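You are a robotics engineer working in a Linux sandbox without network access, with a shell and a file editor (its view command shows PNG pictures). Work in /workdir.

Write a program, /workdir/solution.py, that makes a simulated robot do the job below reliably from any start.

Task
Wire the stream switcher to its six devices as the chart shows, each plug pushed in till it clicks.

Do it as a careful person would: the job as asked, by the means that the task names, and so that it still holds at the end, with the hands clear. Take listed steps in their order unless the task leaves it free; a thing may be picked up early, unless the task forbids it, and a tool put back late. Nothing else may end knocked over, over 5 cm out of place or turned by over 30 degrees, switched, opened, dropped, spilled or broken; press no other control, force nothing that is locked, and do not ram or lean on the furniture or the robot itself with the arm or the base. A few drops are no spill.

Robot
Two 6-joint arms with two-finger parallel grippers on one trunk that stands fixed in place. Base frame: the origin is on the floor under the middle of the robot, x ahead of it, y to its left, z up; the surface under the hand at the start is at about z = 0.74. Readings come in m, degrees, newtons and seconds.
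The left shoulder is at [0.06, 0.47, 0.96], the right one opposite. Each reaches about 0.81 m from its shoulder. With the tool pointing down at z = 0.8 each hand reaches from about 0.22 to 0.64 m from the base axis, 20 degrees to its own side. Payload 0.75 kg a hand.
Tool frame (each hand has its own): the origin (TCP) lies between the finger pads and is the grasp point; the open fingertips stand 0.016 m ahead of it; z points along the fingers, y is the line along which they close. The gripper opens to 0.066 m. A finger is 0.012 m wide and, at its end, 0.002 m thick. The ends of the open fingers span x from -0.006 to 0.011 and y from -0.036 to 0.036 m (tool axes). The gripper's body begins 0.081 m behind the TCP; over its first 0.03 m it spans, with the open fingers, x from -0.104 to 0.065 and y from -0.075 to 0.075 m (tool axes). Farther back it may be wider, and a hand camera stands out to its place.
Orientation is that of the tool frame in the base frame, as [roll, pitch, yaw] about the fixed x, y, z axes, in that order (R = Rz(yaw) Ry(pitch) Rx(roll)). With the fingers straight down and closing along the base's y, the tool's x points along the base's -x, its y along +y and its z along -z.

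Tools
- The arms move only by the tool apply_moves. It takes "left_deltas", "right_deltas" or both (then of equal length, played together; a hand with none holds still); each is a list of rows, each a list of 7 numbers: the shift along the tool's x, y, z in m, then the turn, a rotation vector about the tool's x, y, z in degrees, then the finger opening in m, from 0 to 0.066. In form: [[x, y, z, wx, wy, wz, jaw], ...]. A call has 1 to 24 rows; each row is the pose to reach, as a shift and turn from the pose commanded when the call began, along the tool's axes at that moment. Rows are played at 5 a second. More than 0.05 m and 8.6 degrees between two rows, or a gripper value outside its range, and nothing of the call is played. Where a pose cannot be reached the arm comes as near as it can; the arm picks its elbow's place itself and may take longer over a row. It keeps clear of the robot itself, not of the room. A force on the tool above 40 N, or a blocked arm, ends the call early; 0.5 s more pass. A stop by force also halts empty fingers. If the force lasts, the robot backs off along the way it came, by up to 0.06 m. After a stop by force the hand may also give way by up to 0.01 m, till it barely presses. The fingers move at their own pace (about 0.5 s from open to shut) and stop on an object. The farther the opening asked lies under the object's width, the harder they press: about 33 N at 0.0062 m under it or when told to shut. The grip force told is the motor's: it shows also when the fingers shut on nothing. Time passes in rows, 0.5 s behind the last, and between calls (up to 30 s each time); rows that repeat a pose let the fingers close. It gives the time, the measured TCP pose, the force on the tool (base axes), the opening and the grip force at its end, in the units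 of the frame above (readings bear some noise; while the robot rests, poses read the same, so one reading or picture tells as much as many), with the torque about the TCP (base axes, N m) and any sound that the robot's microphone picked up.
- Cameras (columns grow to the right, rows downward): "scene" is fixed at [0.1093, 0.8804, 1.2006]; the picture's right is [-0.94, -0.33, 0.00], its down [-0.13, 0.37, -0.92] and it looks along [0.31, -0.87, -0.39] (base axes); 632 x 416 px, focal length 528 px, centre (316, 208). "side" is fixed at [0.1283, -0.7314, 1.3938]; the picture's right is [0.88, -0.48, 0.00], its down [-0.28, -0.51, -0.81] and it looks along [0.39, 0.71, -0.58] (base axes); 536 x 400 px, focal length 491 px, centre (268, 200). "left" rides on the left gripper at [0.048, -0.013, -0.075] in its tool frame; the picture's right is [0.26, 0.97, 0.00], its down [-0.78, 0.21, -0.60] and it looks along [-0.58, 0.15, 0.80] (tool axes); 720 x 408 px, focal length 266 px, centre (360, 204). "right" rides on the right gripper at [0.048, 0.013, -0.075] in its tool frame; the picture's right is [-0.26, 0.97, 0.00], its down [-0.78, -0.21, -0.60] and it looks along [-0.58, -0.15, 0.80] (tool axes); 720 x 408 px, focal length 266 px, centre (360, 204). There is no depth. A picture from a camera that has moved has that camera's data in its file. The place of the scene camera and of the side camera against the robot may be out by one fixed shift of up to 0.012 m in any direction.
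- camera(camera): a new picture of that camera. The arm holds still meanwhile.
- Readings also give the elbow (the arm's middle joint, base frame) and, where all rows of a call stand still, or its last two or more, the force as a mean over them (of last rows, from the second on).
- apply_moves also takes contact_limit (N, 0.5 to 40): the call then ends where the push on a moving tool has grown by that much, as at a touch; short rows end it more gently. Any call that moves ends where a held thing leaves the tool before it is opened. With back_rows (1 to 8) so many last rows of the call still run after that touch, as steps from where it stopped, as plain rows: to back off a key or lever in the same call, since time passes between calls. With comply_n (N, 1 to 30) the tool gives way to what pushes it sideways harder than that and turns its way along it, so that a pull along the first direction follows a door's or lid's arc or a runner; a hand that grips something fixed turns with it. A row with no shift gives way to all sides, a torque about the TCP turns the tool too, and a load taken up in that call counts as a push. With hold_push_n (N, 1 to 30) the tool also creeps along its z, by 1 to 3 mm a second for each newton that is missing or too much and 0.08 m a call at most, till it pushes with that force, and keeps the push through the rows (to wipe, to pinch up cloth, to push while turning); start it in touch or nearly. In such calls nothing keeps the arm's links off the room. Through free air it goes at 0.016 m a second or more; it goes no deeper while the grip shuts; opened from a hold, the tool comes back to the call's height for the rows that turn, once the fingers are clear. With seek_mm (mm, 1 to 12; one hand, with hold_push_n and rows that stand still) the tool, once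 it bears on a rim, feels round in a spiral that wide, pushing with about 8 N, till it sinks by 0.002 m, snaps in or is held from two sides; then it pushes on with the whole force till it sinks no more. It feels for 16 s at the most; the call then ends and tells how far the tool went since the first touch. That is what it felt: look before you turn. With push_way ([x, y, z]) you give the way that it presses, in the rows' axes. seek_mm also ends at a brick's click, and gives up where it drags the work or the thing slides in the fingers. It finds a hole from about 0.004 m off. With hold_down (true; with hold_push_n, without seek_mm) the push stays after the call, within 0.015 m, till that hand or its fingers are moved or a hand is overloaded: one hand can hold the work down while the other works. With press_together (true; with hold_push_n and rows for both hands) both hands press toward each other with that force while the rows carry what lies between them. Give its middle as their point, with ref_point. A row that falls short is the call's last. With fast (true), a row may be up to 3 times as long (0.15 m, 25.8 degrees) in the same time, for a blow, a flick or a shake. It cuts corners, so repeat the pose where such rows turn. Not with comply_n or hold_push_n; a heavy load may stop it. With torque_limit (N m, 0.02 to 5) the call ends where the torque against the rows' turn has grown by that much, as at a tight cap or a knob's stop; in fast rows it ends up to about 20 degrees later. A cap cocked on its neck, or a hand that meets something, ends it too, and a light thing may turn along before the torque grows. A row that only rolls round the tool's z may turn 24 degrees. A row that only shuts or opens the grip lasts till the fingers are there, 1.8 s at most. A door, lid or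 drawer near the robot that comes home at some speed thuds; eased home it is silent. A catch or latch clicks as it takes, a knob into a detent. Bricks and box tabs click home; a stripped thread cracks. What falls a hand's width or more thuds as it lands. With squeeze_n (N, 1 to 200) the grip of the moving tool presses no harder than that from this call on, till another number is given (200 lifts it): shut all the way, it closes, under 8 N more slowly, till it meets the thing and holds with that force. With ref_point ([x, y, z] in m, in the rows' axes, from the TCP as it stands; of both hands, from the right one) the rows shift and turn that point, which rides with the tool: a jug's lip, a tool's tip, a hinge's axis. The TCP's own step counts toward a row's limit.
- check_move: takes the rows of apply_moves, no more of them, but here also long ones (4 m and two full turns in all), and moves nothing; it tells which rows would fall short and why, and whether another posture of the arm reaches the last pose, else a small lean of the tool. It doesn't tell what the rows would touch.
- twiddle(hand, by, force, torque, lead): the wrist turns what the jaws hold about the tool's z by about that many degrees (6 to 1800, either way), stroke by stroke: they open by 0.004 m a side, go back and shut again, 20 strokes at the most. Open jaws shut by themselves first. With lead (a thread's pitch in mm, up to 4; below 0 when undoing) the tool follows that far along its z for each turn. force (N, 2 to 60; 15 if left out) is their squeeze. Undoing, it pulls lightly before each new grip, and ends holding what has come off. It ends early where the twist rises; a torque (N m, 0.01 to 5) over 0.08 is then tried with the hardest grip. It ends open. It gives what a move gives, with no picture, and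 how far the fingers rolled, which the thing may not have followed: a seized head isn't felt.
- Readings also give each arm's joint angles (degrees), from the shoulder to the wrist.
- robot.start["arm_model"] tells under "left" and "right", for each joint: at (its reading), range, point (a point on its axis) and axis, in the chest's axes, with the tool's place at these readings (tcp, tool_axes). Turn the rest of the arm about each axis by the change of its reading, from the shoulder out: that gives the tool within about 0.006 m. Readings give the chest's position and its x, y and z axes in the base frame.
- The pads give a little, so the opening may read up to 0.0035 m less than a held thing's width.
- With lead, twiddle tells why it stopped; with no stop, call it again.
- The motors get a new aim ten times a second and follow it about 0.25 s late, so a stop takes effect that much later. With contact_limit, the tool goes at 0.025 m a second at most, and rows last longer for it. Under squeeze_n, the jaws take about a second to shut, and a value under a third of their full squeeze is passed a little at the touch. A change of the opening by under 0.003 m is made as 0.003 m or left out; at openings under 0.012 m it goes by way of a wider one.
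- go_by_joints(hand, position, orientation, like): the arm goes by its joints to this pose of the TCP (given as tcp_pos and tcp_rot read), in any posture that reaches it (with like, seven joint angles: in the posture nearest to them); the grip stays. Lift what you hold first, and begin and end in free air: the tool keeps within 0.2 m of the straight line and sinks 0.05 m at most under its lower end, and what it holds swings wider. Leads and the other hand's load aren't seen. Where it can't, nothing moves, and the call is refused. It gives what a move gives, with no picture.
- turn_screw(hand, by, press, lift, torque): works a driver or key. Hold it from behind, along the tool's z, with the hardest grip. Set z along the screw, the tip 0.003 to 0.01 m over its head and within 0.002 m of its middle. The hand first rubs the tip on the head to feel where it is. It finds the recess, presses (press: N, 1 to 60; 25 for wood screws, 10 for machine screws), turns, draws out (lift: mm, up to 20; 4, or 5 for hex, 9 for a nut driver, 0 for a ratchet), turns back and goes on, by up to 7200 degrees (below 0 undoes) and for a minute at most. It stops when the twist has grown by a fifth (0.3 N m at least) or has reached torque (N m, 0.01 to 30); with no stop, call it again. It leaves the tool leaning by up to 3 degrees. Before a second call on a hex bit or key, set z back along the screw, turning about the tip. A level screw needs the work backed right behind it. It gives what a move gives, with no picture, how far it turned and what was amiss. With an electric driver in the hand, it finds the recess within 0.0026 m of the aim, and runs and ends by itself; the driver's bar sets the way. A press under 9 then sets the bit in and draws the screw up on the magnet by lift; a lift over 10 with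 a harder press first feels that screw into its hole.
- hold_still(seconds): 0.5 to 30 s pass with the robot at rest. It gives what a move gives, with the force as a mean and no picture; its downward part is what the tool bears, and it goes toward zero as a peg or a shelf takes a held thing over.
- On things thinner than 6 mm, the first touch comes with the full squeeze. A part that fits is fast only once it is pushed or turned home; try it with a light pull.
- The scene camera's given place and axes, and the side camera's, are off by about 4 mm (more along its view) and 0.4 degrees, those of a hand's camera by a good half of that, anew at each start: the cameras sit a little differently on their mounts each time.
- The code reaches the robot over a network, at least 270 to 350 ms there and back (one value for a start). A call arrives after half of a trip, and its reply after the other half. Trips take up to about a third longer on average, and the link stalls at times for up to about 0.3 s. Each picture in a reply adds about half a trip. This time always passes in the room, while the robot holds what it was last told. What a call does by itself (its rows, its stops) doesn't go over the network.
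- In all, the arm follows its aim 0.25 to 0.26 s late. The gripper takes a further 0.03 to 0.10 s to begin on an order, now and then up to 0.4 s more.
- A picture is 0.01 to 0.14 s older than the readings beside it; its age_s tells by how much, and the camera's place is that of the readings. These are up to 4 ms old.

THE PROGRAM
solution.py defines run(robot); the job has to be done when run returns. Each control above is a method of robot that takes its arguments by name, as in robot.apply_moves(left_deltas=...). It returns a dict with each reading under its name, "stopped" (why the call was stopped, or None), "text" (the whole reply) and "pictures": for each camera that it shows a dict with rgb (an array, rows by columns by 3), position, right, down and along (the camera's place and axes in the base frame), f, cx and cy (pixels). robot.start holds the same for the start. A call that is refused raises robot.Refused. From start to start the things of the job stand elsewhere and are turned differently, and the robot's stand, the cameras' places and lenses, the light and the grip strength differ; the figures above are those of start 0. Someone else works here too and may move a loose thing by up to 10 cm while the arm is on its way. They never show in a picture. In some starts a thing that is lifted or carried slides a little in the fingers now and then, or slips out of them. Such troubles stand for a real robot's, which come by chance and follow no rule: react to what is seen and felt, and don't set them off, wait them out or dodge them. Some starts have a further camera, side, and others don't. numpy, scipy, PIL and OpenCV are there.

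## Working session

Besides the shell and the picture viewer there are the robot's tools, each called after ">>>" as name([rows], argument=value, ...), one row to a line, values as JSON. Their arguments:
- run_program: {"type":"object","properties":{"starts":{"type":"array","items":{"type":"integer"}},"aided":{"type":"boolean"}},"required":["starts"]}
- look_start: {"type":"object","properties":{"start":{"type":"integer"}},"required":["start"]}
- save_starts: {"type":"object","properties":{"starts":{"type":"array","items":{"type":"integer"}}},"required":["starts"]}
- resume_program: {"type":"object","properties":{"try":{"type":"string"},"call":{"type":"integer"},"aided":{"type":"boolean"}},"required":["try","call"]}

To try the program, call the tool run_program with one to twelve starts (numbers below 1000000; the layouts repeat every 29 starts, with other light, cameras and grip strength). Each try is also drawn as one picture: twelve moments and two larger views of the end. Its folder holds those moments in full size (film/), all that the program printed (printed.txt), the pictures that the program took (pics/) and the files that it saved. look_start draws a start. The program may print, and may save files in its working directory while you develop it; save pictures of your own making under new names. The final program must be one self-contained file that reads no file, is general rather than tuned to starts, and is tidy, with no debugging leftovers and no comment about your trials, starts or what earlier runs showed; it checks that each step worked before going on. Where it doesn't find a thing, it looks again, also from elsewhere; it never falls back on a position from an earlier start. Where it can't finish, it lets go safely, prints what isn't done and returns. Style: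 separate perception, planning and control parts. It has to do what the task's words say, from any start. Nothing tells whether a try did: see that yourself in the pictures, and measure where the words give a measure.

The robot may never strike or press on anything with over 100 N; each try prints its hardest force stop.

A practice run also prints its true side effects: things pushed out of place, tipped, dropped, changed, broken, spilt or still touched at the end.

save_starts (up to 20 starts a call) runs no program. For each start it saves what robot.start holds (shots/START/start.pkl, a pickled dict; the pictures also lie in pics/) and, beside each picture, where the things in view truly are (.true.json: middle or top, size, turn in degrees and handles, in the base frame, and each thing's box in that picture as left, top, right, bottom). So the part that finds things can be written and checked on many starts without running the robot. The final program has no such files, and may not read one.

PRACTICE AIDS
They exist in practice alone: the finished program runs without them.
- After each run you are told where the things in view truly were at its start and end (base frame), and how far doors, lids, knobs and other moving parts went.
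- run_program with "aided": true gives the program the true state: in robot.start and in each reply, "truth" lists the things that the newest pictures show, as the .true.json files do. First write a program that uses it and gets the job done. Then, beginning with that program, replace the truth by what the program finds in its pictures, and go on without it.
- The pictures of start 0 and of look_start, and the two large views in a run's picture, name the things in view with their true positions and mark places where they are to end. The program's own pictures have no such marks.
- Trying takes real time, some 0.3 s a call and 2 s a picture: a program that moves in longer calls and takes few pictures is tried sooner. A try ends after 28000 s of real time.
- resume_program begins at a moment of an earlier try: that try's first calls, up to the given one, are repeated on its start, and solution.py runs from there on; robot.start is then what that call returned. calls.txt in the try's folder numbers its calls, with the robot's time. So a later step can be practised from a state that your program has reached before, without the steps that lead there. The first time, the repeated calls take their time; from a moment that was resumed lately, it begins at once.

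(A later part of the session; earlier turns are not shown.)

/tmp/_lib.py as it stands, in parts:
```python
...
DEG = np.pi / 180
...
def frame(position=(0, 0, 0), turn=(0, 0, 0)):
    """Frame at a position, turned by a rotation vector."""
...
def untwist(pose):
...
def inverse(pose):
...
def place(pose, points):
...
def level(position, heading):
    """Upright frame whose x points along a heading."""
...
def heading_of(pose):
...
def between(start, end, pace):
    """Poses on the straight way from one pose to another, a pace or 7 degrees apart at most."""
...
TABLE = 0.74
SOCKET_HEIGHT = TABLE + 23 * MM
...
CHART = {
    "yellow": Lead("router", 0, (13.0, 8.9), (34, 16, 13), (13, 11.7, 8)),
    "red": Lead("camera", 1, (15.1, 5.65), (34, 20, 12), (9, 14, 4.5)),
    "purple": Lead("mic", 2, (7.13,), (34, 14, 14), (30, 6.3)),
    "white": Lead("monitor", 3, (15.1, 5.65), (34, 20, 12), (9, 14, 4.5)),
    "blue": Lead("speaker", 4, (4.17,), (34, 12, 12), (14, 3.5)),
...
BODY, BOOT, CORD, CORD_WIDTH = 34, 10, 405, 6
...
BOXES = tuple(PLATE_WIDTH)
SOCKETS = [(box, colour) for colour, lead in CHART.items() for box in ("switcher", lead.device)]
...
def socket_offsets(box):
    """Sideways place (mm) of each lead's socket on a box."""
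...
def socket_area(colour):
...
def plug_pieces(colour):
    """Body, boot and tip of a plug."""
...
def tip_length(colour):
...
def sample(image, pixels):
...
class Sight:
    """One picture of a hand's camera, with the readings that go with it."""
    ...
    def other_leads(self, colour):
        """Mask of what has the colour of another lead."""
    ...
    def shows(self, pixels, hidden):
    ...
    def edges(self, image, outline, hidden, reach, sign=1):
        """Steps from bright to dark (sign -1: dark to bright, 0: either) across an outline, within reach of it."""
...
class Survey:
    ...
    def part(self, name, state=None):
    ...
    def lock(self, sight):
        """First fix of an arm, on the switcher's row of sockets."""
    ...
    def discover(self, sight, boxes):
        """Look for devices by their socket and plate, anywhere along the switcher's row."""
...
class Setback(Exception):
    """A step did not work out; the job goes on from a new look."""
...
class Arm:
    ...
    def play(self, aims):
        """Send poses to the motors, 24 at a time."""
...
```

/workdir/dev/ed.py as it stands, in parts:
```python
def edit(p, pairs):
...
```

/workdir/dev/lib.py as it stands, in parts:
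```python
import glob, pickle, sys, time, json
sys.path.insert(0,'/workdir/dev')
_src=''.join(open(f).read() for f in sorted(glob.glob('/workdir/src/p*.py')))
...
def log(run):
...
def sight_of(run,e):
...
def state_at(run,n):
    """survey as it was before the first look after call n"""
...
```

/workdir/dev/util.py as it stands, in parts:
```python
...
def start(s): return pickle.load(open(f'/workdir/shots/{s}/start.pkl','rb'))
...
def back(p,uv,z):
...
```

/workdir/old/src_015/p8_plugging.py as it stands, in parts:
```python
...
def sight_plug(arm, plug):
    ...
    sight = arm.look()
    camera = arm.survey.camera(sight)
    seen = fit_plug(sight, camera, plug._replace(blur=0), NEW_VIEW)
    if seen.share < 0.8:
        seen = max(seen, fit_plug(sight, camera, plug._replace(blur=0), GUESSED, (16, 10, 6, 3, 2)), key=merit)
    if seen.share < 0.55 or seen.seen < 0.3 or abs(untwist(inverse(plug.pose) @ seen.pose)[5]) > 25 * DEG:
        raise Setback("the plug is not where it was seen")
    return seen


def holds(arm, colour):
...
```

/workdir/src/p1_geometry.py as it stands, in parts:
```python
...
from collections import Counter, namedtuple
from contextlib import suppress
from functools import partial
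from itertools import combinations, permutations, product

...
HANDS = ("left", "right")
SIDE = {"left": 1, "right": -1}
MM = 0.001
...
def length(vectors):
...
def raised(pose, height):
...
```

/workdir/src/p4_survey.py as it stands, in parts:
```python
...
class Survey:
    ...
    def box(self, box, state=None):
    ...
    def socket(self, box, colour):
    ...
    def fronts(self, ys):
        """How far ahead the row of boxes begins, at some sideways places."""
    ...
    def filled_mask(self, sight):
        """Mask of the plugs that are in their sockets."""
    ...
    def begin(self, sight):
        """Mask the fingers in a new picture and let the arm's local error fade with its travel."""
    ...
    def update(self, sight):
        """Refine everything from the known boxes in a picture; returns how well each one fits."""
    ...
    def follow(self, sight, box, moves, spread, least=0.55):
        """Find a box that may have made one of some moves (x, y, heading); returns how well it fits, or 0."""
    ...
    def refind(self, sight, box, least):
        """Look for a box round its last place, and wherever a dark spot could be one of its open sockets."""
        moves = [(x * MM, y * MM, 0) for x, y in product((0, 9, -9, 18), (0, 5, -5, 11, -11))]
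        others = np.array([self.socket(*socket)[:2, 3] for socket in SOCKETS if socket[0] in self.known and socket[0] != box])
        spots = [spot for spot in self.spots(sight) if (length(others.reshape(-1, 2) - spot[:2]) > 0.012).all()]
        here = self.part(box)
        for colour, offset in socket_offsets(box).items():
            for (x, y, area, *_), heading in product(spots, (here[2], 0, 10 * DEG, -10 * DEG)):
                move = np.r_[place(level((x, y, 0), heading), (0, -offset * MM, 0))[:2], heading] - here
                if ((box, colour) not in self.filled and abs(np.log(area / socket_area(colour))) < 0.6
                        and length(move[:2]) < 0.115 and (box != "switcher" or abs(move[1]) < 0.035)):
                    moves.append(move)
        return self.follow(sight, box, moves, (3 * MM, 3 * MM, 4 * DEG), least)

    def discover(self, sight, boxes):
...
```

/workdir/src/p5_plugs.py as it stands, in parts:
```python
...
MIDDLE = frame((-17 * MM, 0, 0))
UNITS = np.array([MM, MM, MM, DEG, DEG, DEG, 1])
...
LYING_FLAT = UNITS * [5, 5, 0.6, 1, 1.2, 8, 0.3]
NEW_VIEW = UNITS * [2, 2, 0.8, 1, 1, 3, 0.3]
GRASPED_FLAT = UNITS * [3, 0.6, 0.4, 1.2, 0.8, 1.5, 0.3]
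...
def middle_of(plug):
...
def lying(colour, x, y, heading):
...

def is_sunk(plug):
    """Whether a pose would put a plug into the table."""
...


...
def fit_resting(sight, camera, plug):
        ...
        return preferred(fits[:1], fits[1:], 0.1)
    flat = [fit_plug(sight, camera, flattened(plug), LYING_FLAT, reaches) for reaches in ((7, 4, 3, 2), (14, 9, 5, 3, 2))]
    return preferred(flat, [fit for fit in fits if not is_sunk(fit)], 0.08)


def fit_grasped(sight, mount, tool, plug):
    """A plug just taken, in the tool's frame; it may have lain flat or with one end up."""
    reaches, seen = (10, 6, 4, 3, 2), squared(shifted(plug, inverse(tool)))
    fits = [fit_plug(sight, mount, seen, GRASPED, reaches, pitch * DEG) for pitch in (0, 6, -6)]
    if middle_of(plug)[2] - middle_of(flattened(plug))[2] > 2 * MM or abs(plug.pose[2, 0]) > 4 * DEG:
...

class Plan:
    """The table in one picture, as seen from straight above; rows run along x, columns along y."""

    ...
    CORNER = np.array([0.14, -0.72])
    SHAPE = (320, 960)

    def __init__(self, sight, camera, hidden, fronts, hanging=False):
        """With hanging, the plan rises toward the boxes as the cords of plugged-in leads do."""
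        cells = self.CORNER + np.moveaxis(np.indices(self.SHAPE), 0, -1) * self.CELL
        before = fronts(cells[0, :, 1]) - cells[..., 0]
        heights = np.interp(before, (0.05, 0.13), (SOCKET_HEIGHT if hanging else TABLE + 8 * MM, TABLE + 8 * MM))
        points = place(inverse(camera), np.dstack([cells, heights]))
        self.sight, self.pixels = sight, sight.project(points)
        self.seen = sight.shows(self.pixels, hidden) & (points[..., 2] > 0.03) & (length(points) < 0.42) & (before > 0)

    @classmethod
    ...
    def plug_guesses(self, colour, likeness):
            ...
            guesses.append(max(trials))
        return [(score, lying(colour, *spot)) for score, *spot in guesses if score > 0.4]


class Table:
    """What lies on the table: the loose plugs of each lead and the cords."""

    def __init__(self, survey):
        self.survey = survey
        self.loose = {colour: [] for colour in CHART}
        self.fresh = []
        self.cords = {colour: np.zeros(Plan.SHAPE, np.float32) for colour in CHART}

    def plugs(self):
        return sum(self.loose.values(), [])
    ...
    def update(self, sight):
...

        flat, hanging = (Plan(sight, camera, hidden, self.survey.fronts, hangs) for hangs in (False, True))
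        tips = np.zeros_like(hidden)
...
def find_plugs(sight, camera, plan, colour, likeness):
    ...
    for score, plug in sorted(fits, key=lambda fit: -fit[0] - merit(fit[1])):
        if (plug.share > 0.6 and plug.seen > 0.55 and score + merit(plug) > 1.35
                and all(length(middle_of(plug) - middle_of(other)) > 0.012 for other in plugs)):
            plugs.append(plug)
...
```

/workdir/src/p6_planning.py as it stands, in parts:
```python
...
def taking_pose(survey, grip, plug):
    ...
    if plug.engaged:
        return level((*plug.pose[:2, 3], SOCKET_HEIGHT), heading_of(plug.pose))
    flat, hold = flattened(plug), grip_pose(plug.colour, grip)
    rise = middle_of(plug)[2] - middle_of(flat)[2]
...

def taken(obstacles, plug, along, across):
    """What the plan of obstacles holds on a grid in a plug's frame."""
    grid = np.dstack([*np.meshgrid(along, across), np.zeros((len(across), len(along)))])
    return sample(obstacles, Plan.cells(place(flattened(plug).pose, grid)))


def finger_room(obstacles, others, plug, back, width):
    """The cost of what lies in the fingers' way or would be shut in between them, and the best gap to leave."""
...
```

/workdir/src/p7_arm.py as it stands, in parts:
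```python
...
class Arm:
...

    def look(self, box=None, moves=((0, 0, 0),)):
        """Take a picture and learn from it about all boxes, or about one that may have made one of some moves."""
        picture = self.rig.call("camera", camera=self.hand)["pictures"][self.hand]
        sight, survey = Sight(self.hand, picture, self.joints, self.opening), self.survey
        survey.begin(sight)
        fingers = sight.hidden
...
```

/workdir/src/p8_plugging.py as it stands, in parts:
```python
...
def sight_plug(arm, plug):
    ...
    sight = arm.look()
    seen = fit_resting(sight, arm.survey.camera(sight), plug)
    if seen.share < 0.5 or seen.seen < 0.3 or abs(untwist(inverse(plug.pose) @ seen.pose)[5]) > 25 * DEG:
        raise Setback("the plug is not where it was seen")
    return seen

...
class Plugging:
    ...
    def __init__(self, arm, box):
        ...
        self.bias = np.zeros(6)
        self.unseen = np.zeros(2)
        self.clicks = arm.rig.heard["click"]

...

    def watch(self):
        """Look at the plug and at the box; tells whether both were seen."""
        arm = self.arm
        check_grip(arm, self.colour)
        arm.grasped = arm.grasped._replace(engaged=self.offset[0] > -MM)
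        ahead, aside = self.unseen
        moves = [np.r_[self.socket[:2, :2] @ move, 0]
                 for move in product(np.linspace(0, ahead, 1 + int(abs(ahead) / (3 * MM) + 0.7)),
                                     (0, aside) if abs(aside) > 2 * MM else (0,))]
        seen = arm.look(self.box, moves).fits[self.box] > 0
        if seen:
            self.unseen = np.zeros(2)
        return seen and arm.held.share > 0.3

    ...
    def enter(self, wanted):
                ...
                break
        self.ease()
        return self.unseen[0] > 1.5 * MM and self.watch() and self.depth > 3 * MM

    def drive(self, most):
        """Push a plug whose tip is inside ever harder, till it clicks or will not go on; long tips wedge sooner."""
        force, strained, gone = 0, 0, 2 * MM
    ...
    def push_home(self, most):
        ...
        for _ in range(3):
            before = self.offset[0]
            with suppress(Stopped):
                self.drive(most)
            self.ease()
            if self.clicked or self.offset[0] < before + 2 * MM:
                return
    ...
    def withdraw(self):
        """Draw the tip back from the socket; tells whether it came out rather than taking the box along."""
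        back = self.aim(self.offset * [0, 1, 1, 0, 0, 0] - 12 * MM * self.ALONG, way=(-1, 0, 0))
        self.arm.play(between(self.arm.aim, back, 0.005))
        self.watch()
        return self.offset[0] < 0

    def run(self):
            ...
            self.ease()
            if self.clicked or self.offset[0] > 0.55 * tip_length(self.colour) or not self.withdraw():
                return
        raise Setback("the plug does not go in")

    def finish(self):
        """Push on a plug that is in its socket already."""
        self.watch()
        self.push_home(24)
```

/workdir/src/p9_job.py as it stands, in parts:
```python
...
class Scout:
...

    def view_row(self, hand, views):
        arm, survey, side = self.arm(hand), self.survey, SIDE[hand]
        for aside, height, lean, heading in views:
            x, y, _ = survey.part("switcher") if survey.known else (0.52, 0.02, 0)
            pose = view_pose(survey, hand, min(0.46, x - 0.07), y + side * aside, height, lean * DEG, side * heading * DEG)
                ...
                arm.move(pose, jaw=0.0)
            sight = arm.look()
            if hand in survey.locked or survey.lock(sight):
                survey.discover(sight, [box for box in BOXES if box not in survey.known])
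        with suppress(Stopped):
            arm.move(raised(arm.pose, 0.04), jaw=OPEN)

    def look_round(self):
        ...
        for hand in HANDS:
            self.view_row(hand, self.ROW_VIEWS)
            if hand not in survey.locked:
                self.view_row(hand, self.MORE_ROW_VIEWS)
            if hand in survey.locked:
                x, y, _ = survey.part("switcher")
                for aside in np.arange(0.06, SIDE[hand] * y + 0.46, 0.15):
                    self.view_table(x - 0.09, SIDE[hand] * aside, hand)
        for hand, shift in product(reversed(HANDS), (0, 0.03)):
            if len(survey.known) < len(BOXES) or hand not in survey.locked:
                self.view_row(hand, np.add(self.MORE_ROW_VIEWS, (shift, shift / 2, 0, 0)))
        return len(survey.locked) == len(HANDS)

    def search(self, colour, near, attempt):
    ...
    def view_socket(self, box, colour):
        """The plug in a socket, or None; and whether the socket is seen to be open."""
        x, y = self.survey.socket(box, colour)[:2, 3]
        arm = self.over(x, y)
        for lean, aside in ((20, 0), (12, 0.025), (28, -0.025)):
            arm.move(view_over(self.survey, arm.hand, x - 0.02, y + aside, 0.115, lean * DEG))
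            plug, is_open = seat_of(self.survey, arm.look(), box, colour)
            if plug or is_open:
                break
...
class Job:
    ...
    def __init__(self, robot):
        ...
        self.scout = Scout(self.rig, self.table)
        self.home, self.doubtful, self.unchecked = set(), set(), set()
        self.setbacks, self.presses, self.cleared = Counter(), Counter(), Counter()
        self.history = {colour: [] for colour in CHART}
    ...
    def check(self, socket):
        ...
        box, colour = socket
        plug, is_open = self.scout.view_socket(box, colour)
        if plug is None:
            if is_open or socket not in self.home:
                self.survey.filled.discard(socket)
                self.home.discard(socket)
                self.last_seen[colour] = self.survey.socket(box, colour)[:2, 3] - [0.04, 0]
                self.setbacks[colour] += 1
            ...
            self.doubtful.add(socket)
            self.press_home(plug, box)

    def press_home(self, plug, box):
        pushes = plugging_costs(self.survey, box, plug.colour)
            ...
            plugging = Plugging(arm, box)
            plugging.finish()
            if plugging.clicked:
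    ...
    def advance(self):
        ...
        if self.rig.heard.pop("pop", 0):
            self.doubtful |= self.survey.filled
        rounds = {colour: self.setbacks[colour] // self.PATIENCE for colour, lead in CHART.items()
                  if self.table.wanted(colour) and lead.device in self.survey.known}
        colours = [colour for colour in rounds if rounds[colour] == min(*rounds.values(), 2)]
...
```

```bash
cd /workdir; cat dev/ed.py; cat > /tmp/e1.py <<'E'
import sys; sys.path.insert(0,'/workdir/dev')
from ed import *
edit('src/p7_arm.py',[
('''    def look(self, box=None, moves=((0, 0, 0),)):
        """Take a picture and learn from it about all boxes, or about one that may have made one of some moves."""
        picture = self.rig.call("camera", camera=self.hand)["pictures"][self.hand]
        sight, survey = Sight(self.hand, picture, self.joints, self.opening), self.survey
''','''    def rest(self):
        """Wait, and listen, till the arm has stopped swinging or creeping."""
        for _ in range(4):
            before = self.read_pose
            self.rig.call("hold_still", seconds=0.5)
            if length((self.read_pose - before)[:3, 3]) < 0.3 * MM:
                return

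    def still_picture(self):
        for _ in range(3):
            picture = self.rig.call("camera", camera=self.hand)["pictures"][self.hand]
            sight = Sight(self.hand, picture, self.joints, self.opening)
            if length((sight.read_pose - self.read_pose @ self.survey.mounts[self.hand])[:3, 3]) < 1.8 * MM:
                break
            self.rest()
        return sight

    def look(self, box=None, moves=((0, 0, 0),)):
        """Take a picture and learn from it about all boxes, or about one that may have made one of some moves."""
        sight, survey = self.still_picture(), self.survey
''')])
edit('src/p9_job.py',[
('''    def view_row(self, hand, views):
        arm, survey, side = self.arm(hand), self.survey, SIDE[hand]
''','''    def view_row(self, hand, views):
        """Look for the boxes; returns how many of the views bore out the arm's fix."""
        arm, survey, side, agreed = self.arm(hand), self.survey, SIDE[hand], 0
'''),
('''            sight = arm.look()
            if hand in survey.locked or survey.lock(sight):
                survey.discover(sight, [box for box in BOXES if box not in survey.known])
        with suppress(Stopped):
            arm.move(raised(arm.pose, 0.04), jaw=OPEN)
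''','''            arm.rest()
            sight = arm.look()
            fits = max(sight.fits.values(), default=0) > 0.85
            if fits or hand not in survey.locked and survey.lock(sight):
                survey.discover(sight, [box for box in BOXES if box not in survey.known])
            agreed += fits
        with suppress(Stopped):
            arm.move(raised(arm.pose, 0.04), jaw=OPEN)
        return agreed

    def take_bearings(self, hand):
        """Fix an arm on the row of boxes; a fix that the other views do not bear out is taken back."""
        survey = self.survey
        before = survey.estimate, survey.known, survey.locked
        for views in (self.ROW_VIEWS, self.ROW_VIEWS[::-1] + self.MORE_ROW_VIEWS, self.MORE_ROW_VIEWS[::-1] * 2):
            survey.estimate, survey.known, survey.locked = deepcopy(before)
            if self.view_row(hand, views) >= 2:
                return True
        return False
'''),
('''            self.view_row(hand, self.ROW_VIEWS)
            if hand not in survey.locked:
                self.view_row(hand, self.MORE_ROW_VIEWS)
            if hand in survey.locked:
                x, y, _ = survey.part("switcher")
                for aside in np.arange(0.06, SIDE[hand] * y + 0.46, 0.15):
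                    self.view_table(x - 0.09, SIDE[hand] * aside, hand)
        for hand, shift in product(reversed(HANDS), (0, 0.03)):
            if len(survey.known) < len(BOXES) or hand not in survey.locked:
                self.view_row(hand, np.add(self.MORE_ROW_VIEWS, (shift, shift / 2, 0, 0)))
        return len(survey.locked) == len(HANDS)
''','''            if not self.take_bearings(hand):
                return False
            x, y, _ = survey.part("switcher")
            for aside in np.arange(0.06, SIDE[hand] * y + 0.46, 0.15):
                self.view_table(x - 0.09, SIDE[hand] * aside, hand)
        for hand, shift in product(reversed(HANDS), (0, 0.03)):
            if len(survey.known) < len(BOXES):
                self.view_row(hand, np.add(self.MORE_ROW_VIEWS, (shift, shift / 2, 0, 0)))
        return True
''')])
edit('src/p1_geometry.py',[('from contextlib import suppress\n','from contextlib import suppress\nfrom copy import deepcopy\n')])
E
python3 /tmp/e1.py; grep -h "^boxes" runs/01[5678]*/dbg.txt | awk '{print $3,$4}' | sort | uniq -c | sort -k3 -n | awk '{printf "%s %s | ",$2,$3}'; for f in runs/01[78]*/dbg.txt; do awk '/^boxes/{exit} /look/{printf "%s ", ($3=="{}"?"-":"F")}' $f; echo $f; done
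```

```text
def edit(p, pairs):
    p='/workdir/src/'+p if '/' not in p else p
    s=open(p).read()
    for a,b in pairs:
        assert s.count(a)==1,(p,s.count(a),a[:60])
        s=s.replace(a,b)
    open(p,'w').write(s)
def span(p,a,b,new):
    p='/workdir/src/'+p if '/' not in p else p
    s=open(p).read(); i=s.index(a); j=s.index(b,i) if b else len(s); open(p,'w').write(s[:i]+new+s[j:])
[536.0, -68.0, | [537.0, -65.0, | [536.0, -64.0, | [551.0, -64.0, | [555.0, -63.0, | [550.0, -62.0, | [551.0, -61.0, | [549.0, -60.0, | [544.0, -59.0, | [545.0, -59.0, | [540.0, -49.0, | [540.0, -47.0, | [497.0, -6.0, | [500.0, -6.0, | [552.0, 29.0, | [553.0, 31.0, | [494.0, 35.0, | [539.0, 35.0, | [557.0, 37.0, | [528.0, 37.0, | [559.0, 38.0, | [530.0, 38.0, | [553.0, 39.0, | [555.0, 39.0, | [535.0, 40.0, | [547.0, 40.0, | [554.0, 40.0, | [526.0, 41.0, | [554.0, 42.0, | [521.0, 43.0, | [531.0, 44.0, | [552.0, 47.0, | [532.0, 100.0, | [540.0, 141.0, | [486.0, 146.0, | [486.0, 147.0, | [487.0, 147.0, | - - - F F F F F F F - F F F F F F F runs/017_start10/dbg.txt
- - - F F F F F F F F - F F F F F F F runs/017_start11/dbg.txt
- - - F F F F F F F - F F F F F F F runs/017_start12/dbg.txt
- - - F F F F F F F - F F F F F F F F runs/017_start14/dbg.txt
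- - - F F F F F F F - F F F F F F F runs/017_start16/dbg.txt
- - - F F F F F F F - F F F F F F F runs/017_start18/dbg.txt
- - - F F F F F F F - F F F F F F F runs/017_start19/dbg.txt
- - - F F F F F F F - F F F F F F F runs/017_start21/dbg.txt
- - - F F F F F F F - F F F F F F F F runs/017_start22/dbg.txt
- - - F F F F F F F - F F F F F F F runs/017_start23/dbg.txt
- - - F F F F F F F - F F F F F F F runs/017_start6/dbg.txt
- - - F F F F F F F - F F F F F F F F runs/017_start7/dbg.txt
- - - F F F F F F F F - F F F F F F runs/018_start25/dbg.txt
- - - F F F F F F F - F F F F F F F F runs/018_start26/dbg.txt
- - - F F F F F F F - F F F F F F F runs/018_start28/dbg.txt
- - - F F F F F F F F - F F F F F F F runs/018_start29/dbg.txt
- - - F F F F F F F - F F F F F F F F runs/018_start30/dbg.txt
- - - F F F F F F F - F F F F F F F F runs/018_start31/dbg.txt
- - - F F F F F F F - F F F F F F F runs/018_start32/dbg.txt
- - - F F F F F F F - F F F F F F F runs/018_start33/dbg.txt
- - - F F F F F F F - F F F F F F F runs/018_start34/dbg.txt
- - - F F F F F F F - F F F F F F F runs/018_start37/dbg.txt
- - - F F F F F F F - F F F F F F F F runs/018_start42/dbg.txt
- - - F F F F F F F F - F F F F F F runs/018_start53/dbg.txt
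```

```bash
cd /workdir; cat > /tmp/e2.py <<'E'
import sys; sys.path.insert(0,'/workdir/dev')
from ed import *
edit('src/p4_survey.py',[
('''wherever a dark spot could be one of its open sockets."""''','''wherever a dark spot could be one of its sockets."""'''),
('''        others = np.array([self.socket(*socket)[:2, 3] for socket in SOCKETS if socket[0] in self.known and socket[0] != box])
        spots = [spot for spot in self.spots(sight) if (length(others.reshape(-1, 2) - spot[:2]) > 0.012).all()]
        here = self.part(box)
        for colour, offset in socket_offsets(box).items():
            for (x, y, area, *_), heading in product(spots, (here[2], 0, 10 * DEG, -10 * DEG)):
                move = np.r_[place(level((x, y, 0), heading), (0, -offset * MM, 0))[:2], heading] - here
                if ((box, colour) not in self.filled and abs(np.log(area / socket_area(colour))) < 0.6
                        and length(move[:2]) < 0.115 and (box != "switcher" or abs(move[1]) < 0.035)):
                    moves.append(move)
        return self.follow(sight, box, moves, (3 * MM, 3 * MM, 4 * DEG), least)
''','''        others = [self.socket(other, colour)[:2, 3] for other, colour in SOCKETS if other in set(self.known) - {box}]
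        for colour, (x, y, area, *_) in product(socket_offsets(box), self.spots(sight)):
            if abs(np.log(area / socket_area(colour))) < 0.6 and all(length(other - (x, y)) > 0.012 for other in others):
                moves += self.moves_to(box, colour, x, y, (self.part(box)[2], *np.radians([0, 10, -10, 20, -20])))
        return self.follow(sight, box, moves, (3 * MM, 3 * MM, 4 * DEG), least)

    def moves_to(self, box, colour, x, y, headings):
        """The moves by which a box could have brought one of its sockets to a place."""
        middle = (0, -socket_offsets(box)[colour] * MM, 0)
        moves = [np.r_[place(level((x, y, 0), heading), middle)[:2], heading] - self.part(box) for heading in headings]
        return [move for move in moves if length(move[:2]) < 0.115 and (box != "switcher" or abs(move[1]) < 0.035)]
''')])
edit('src/p5_plugs.py',[
('''NEW_VIEW = UNITS''','''ROLLED = UNITS * [5, 5, 1.5, 10, 5, 8, 0.3]
NEW_VIEW = UNITS'''),
('''def is_sunk(plug):''','''def rolled(plug, roll):
    """A plug that rests on one of its long edges."""
    pose = flattened(plug).pose @ frame(turn=(roll, 0, 0))
    return Plug(plug.colour, raised(pose, TABLE - place(pose, plug_pieces(plug.colour)[0])[:, 2].min()))


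def reversed_plug(plug):
    return Plug(plug.colour, flattened(plug).pose @ MIDDLE @ level((0, 0, 0), np.pi) @ inverse(MIDDLE))


def is_sunk(plug):'''),
('''    flat = [fit_plug(sight, camera, flattened(plug), LYING_FLAT, reaches) for reaches in ((7, 4, 3, 2), (14, 9, 5, 3, 2))]
    return preferred(flat, [fit for fit in fits if not is_sunk(fit)], 0.08)
''','''    flat = [fit_plug(sight, camera, flattened(plug), LYING_FLAT, reaches)
            for reaches in ((7, 4, 3, 2), (14, 9, 5, 3, 2))]
    best = preferred(flat, [fit for fit in fits if not is_sunk(fit)], 0.08)
    _, width, height = CHART[plug.colour].body
    rolls = () if best.share > 0.88 else (0, 30, -30) if width == height else (0, 30, -30, 60, -60, 90)
    fits = [fit_plug(sight, camera, rolled(plug, roll * DEG), ROLLED, (10, 6, 4, 3, 2)) for roll in rolls]
    return preferred([best], [fit for fit in fits if not is_sunk(fit)], 0.12)
'''),
('''class Plan:''','''def refind_by_plug(survey, sight, box, colour):
    """Look for a box that has been pulled away by the plug that sticks in it; tells whether it was found."""
    camera, fingers = survey.camera(sight), sight.hidden
    plan = Plan(sight, camera, fingers, lambda ys: survey.fronts(ys) + 0.03, (SOCKET_HEIGHT, SOCKET_HEIGHT))
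    for _, guess in plan.plug_guesses(colour, plan.likeness(colour)):
        plug = fit_plug(sight, camera, seated(guess), LYING_FLAT)
        moves = survey.moves_to(box, colour, *plug.pose[:2, 3], (heading_of(plug.pose), survey.part(box)[2]))
        sight.hidden = fingers | sight.other_leads(None) | sight.cover(plug_pieces(colour), inverse(camera) @ plug.pose, 4)
        found = plug.share > 0.75 and survey.follow(sight, box, moves, (3 * MM, 3 * MM, 6 * DEG), 0.85)
        sight.hidden = fingers
        if found:
            return True
    return False


class Plan:'''),
('''def rolled(plug, roll):''','''def seated(plug):
    """A plug set level at the height of the sockets."""
    return Plug(plug.colour, level((*plug.pose[:2, 3], SOCKET_HEIGHT), heading_of(plug.pose)), engaged=True)


def rolled(plug, roll):'''),
('''    SHAPE = (320, 960)

    def __init__(self, sight, camera, hidden, fronts, hanging=False):
        """With hanging, the plan rises toward the boxes as the cords of plugged-in leads do."""
''','''    SHAPE = (320, 960)
    # The plan's height at the boxes and away from them: for leads that lie loose, and for plugged-in ones.
    FLAT, HANGING = (TABLE + 8 * MM, TABLE + 8 * MM), (SOCKET_HEIGHT, TABLE + 8 * MM)

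    def __init__(self, sight, camera, hidden, fronts, heights):
'''),
('''        heights = np.interp(before, (0.05, 0.13), (SOCKET_HEIGHT if hanging else TABLE + 8 * MM, TABLE + 8 * MM))
        points = place(inverse(camera), np.dstack([cells, heights]))
''','''        points = place(inverse(camera), np.dstack([cells, np.interp(before, (0.05, 0.13), heights)]))
'''),
('''        self.seen = sight.shows(self.pixels, hidden) & (points[..., 2] > 0.03) & (length(points) < 0.42) & (before > 0)
''','''        self.shown = sight.shows(self.pixels, hidden) & (points[..., 2] > 0.03)
        self.seen = self.shown & (length(points) < 0.42) & (before > 0)
'''),
('''        return [(score, lying(colour, *spot)) for score, *spot in guesses if score > 0.4]
''','''        return [(score, lying(colour, *spot)) for score, *spot in guesses if score > 0.4]

    def shows_way(self, plug, likeness):
        """Whether a plug's cord is seen, or else that none leaves its front: a metal tip looks like a cord's start."""
        cord = taken(likeness, plug, np.arange(-BODY - 30, -BODY - 12) * MM, np.arange(-12, 13) * MM)
        return cord.sum() > 25 or taken(np.float32(self.shown), plug, np.arange(12, 25) * MM, [0]).mean() > 0.5


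def taken(plan, plug, along, across):
    """What a plan holds on a grid in a plug's frame."""
    grid = np.dstack([*np.meshgrid(along, across), np.zeros((len(across), len(along)))])
    return sample(plan, Plan.cells(place(flattened(plug).pose, grid)))
'''),
('''(Plan(sight, camera, hidden, self.survey.fronts, hangs) for hangs in (False, True))''','''(Plan(sight, camera, hidden, self.survey.fronts, kind) for kind in (Plan.FLAT, Plan.HANGING))'''),
('''and score + merit(plug) > 1.35
''','''and score + merit(plug) > 1.35 and plan.shows_way(plug, likeness)
''')])
edit('src/p6_planning.py',[
('''def taken(obstacles, plug, along, across):
    """What the plan of obstacles holds on a grid in a plug's frame."""
    grid = np.dstack([*np.meshgrid(along, across), np.zeros((len(across), len(along)))])
    return sample(obstacles, Plan.cells(place(flattened(plug).pose, grid)))


''',''),
('''        return level((*plug.pose[:2, 3], SOCKET_HEIGHT), heading_of(plug.pose))
''','''        return seated(plug).pose
''')])
edit('src/p8_plugging.py',[
('''    seen = fit_resting(sight, arm.survey.camera(sight), plug)
    if seen.share < 0.5 or seen.seen < 0.3 or abs(untwist(inverse(plug.pose) @ seen.pose)[5]) > 25 * DEG:
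        raise Setback("the plug is not where it was seen")
''','''    camera = arm.survey.camera(sight)
    seen = fit_resting(sight, camera, plug)
    if seen.share < 0.5 or seen.seen < 0.3 or plug.pose[:3, 0] @ seen.pose[:3, 0] < np.cos(28 * DEG):
        raise Setback("the plug is not where it was seen")
    if not plug.engaged and merit(fit_plug(sight, camera, reversed_plug(seen), LYING_FLAT)) > merit(seen) + 0.06:
        raise Setback("the plug lies the other way round")
    if not plug.engaged and seen.share > 0.85 and middle_of(seen)[2] > SOCKET_HEIGHT - 2.5 * MM:
        raise Setback("the plug sticks in a socket")
'''),
('''        self.unseen = np.zeros(2)
        self.clicks''','''        self.unseen, self.deepest = np.zeros(2), 0
        self.clicks'''),
('''    def watch(self):
        """Look at the plug and at the box; tells whether both were seen."""
        arm = self.arm
        check_grip(arm, self.colour)
        arm.grasped = arm.grasped._replace(engaged=self.offset[0] > -MM)
        ahead, aside = self.unseen
        moves = [np.r_[self.socket[:2, :2] @ move, 0]
                 for move in product(np.linspace(0, ahead, 1 + int(abs(ahead) / (3 * MM) + 0.7)),
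                                     (0, aside) if abs(aside) > 2 * MM else (0,))]
        seen = arm.look(self.box, moves).fits[self.box] > 0
        if seen:
            self.unseen = np.zeros(2)
''','''    def watch(self, drawn=0.0):
        """Look at the plug and at the box, which may have been pushed on or drawn back; tells whether both were seen."""
        arm = self.arm
        if self.offset[0] > 2 * MM:
            arm.rest()  # a click during a picture would go unheard
        check_grip(arm, self.colour)
        arm.grasped = arm.grasped._replace(engaged=self.offset[0] > -MM)
        ahead, aside = self.unseen
        alongs = np.r_[np.linspace(0, ahead, 1 + int(ahead / (3 * MM) + 0.7)), -np.arange(3 * MM, drawn, 3 * MM)]
        moves = [np.r_[self.socket[:2, :2] @ move, 0]
                 for move in product(alongs, (0, aside) if abs(aside) > 2 * MM else (0,))]
        seen = arm.look(self.box, moves).fits[self.box] > 0
        if seen:
            self.unseen, self.deepest = np.zeros(2), max(self.deepest, self.offset[0])
'''),
('''            self.ease()
            if self.clicked or self.offset[0] < before + 2 * MM:
                return
            self.watch()
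''','''            self.ease()
            if self.clicked or not self.watch() or self.offset[0] < before + 2 * MM:
                return
'''),
('''        back = self.aim(self.offset * [0, 1, 1, 0, 0, 0] - 12 * MM * self.ALONG, way=(-1, 0, 0))
        self.arm.play(between(self.arm.aim, back, 0.005))
        self.watch()
''','''        before = self.offset
        back = self.aim(before * [0, 1, 1, 0, 0, 0] - 12 * MM * self.ALONG, way=(-1, 0, 0))
        self.arm.play(between(self.arm.aim, back, 0.005))
        self.watch((before - self.offset + 2 * MM)[0] * (before[0] > 2.5 * MM))
'''),
('''            if self.clicked or self.offset[0] > 0.55 * tip_length(self.colour) or not self.withdraw():
''','''            if self.clicked or max(self.deepest, self.offset[0]) > 0.55 * tip_length(self.colour) or not self.withdraw():
'''),
('''    def finish(self):
        """Push on a plug that is in its socket already."""
        self.watch()
        self.push_home(24)
''','''    def finish(self, most):
        """Push on a plug that is in its socket already."""
        self.watch()
        self.push_home(most)
''')])
edit('src/p9_job.py',[
('''        x, y = self.survey.socket(box, colour)[:2, 3]
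        arm = self.over(x, y)
        for lean, aside in ((20, 0), (12, 0.025), (28, -0.025)):
            arm.move(view_over(self.survey, arm.hand, x - 0.02, y + aside, 0.115, lean * DEG))
            plug, is_open = seat_of(self.survey, arm.look(), box, colour)
''','''        survey = self.survey
        arm = self.over(*survey.socket(box, colour)[:2, 3])
        for lean, aside, height in ((20, 0, 0.115), (12, 0.025, 0.115), (28, -0.025, 0.115), (5, 0, 0.15)):
            x, y = survey.socket(box, colour)[:2, 3]
            arm.move(view_over(survey, arm.hand, x - 0.02, y + aside, height, lean * DEG))
            sight = arm.look()
            plug, is_open = seat_of(survey, sight, box, colour)
            if not (plug or is_open) and (refind_by_plug(survey, sight, box, colour) or survey.refind(sight, box, 0.88)):
                plug, is_open = seat_of(survey, sight, box, colour)
'''),
('''        self.home, self.doubtful, self.unchecked = set(), set(), set()
''','''        # Sockets whose plug has clicked; may have been pulled since; is to be looked at now; is to be looked at last.
        self.home, self.tugged, self.doubtful, self.unchecked = set(), set(), set(), set()
'''),
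('''        plug, is_open = self.scout.view_socket(box, colour)
        if plug is None:
            if is_open or socket not in self.home:
''','''        plug, is_open = self.scout.view_socket(box, colour)
        trusted = socket in self.home - self.tugged
        self.tugged.discard(socket)
        if plug is None:
            if is_open or not trusted:
'''),
('''            self.press_home(plug, box)

    def press_home(self, plug, box):''','''            self.press_home(plug, box, 14 if trusted else 24)

    def press_home(self, plug, box, force):'''),
('plugging.finish()','plugging.finish(force)'),
('''            self.doubtful |= self.survey.filled
''','''            self.doubtful |= self.survey.filled
            self.tugged |= self.survey.filled
''')])
E
python3 /tmp/e2.py; cd dev; cat > t34.py <<'E'
from lib import *
# replay of socket views with moved boxes
def replay(run,n,box,colour,shift=None):
    S,e=state_at(run,n); S.filled=set(e['filled']); s=sight_of(run,e)
    if shift is not None: S.estimate.value[S.index[box]]+=shift
    S.begin(s); fingers=s.hidden
    s.hidden=fingers|s.other_leads(None)|S.filled_mask(s); t=time.time()
    fits=S.update(s); s.hidden=fingers
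    plug,op=seat_of(S,s,box,colour); how='direct'
    if not(plug or op):
        how='plug' if refind_by_plug(S,s,box,colour) else 'hole' if S.refind(s,box,.88) else 'NONE'
        plug,op=seat_of(S,s,box,colour)
    return f"{n} {box[:3]} {colour[0]} {how} plug={bool(plug)} open={op} {(S.part(box)*[1e3,1e3,57.3]).round(1)} fit {fits.get(box,-1):.2f} {time.time()-t:.1f}s"
for n in (523,525,527,768,770,772): print(replay('018_start42',n,'camera','red'))
for n in (770,772): print(replay('018_start37',n,'monitor','white'))
for n,b,c in ((520,'router','yellow'),(530,'mic','purple'),(546,'monitor','white'),(697,'power','green'),(700,'speaker','blue'),(543,'switcher','white')):
    for sh in ((0,0,0),(.025,.02,.25),(.01,-.03,-.3),(-.02,.015,0)): print(sh,replay('018_start42',n,b,c,np.array(sh)*(1 if b!='switcher' else .5)))
E
python3 t34.py
```

```text
523 cam r direct plug=False open=True [545.3 256.5 -13.6] fit 0.95 1.2s
525 cam r direct plug=False open=True [545.6 256.3 -13.5] fit 0.94 1.0s
527 cam r direct plug=False open=True [545.4 256.6 -13.6] fit 0.95 0.7s
768 cam r direct plug=False open=True [546.3 256.7 -13.9] fit 0.95 0.9s
770 cam r direct plug=False open=True [546.  256.3 -13.9] fit 0.94 1.0s
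772 cam r direct plug=False open=True [546.2 256.7 -13.6] fit 0.94 1.1s
770 mon w direct plug=False open=True [ 562.8 -148.   -12.2] fit 1.00 0.8s
772 mon w direct plug=False open=True [ 562.8 -148.2  -12.2] fit 1.00 0.7s
(0, 0, 0) 520 rou y direct plug=True open=False [556.2 358.4   1.6] fit 1.00 0.9s
(0.025, 0.02, 0.25) 520 rou y plug plug=True open=False [556.3 357.    1.6] fit 0.06 1.1s
(0.01, -0.03, -0.3) 520 rou y plug plug=True open=False [556.3 357.    1.6] fit 0.29 1.1s
(-0.02, 0.015, 0) 520 rou y plug plug=True open=False [556.3 357.    1.6] fit 0.00 1.1s
(0, 0, 0) 530 mic p direct plug=True open=False [558.7 131.9   0.2] fit 1.00 0.9s
(0.025, 0.02, 0.25) 530 mic p direct plug=True open=False [583.7 151.8  14.6] fit 0.18 1.5s
(0.01, -0.03, -0.3) 530 mic p plug plug=True open=False [558.6 131.8   0.1] fit 0.12 2.0s
(-0.02, 0.015, 0) 530 mic p direct plug=True open=False [558.6 131.8   0.1] fit 1.00 1.6s
(0, 0, 0) 546 mon w direct plug=True open=False [ 559.2 -263.5   -0.1] fit 1.00 0.1s
(0.025, 0.02, 0.25) 546 mon w plug plug=True open=False [ 559.3 -263.7   -0. ] fit 0.15 1.0s
(0.01, -0.03, -0.3) 546 mon w plug plug=True open=False [ 559.3 -263.7   -0. ] fit 0.14 1.0s
(-0.02, 0.015, 0) 546 mon w plug plug=True open=False [ 559.3 -263.7   -0. ] fit 0.09 1.0s
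(0, 0, 0) 697 pow g direct plug=True open=False [ 553.5 -464.1   -0.2] fit 1.00 0.1s
(0.025, 0.02, 0.25) 697 pow g plug plug=True open=False [ 553.6 -464.1   -0.2] fit 0.39 0.9s
(0.01, -0.03, -0.3) 697 pow g plug plug=True open=False [ 553.6 -464.1   -0.2] fit 0.15 0.9s
(-0.02, 0.015, 0) 697 pow g plug plug=True open=False [ 553.6 -464.1   -0.2] fit 0.07 0.9s
(0, 0, 0) 700 spe b direct plug=True open=False [ 558.7 -374.    -0.2] fit 1.00 0.1s
(0.025, 0.02, 0.25) 700 spe b direct plug=True open=False [ 583.7 -354.    14.1] fit 0.29 0.7s
(0.01, -0.03, -0.3) 700 spe b plug plug=True open=False [ 558.6 -373.9   -0.1] fit 0.07 1.0s
(-0.02, 0.015, 0) 700 spe b direct plug=True open=False [ 558.6 -373.8   -0.1] fit 1.00 0.7s
(0, 0, 0) 543 swi w direct plug=True open=False [544.4 -58.6   0. ] fit 0.97 0.1s
(0.025, 0.02, 0.25) 543 swi w direct plug=True open=False [544.4 -58.5  -0. ] fit 0.97 0.9s
(0.01, -0.03, -0.3) 543 swi w NONE plug=False open=False [549.4 -73.7  -8.6] fit 0.10 2.4s
(-0.02, 0.015, 0) 543 swi w direct plug=True open=False [534.4 -51.2   0. ] fit 0.08 1.0s
```

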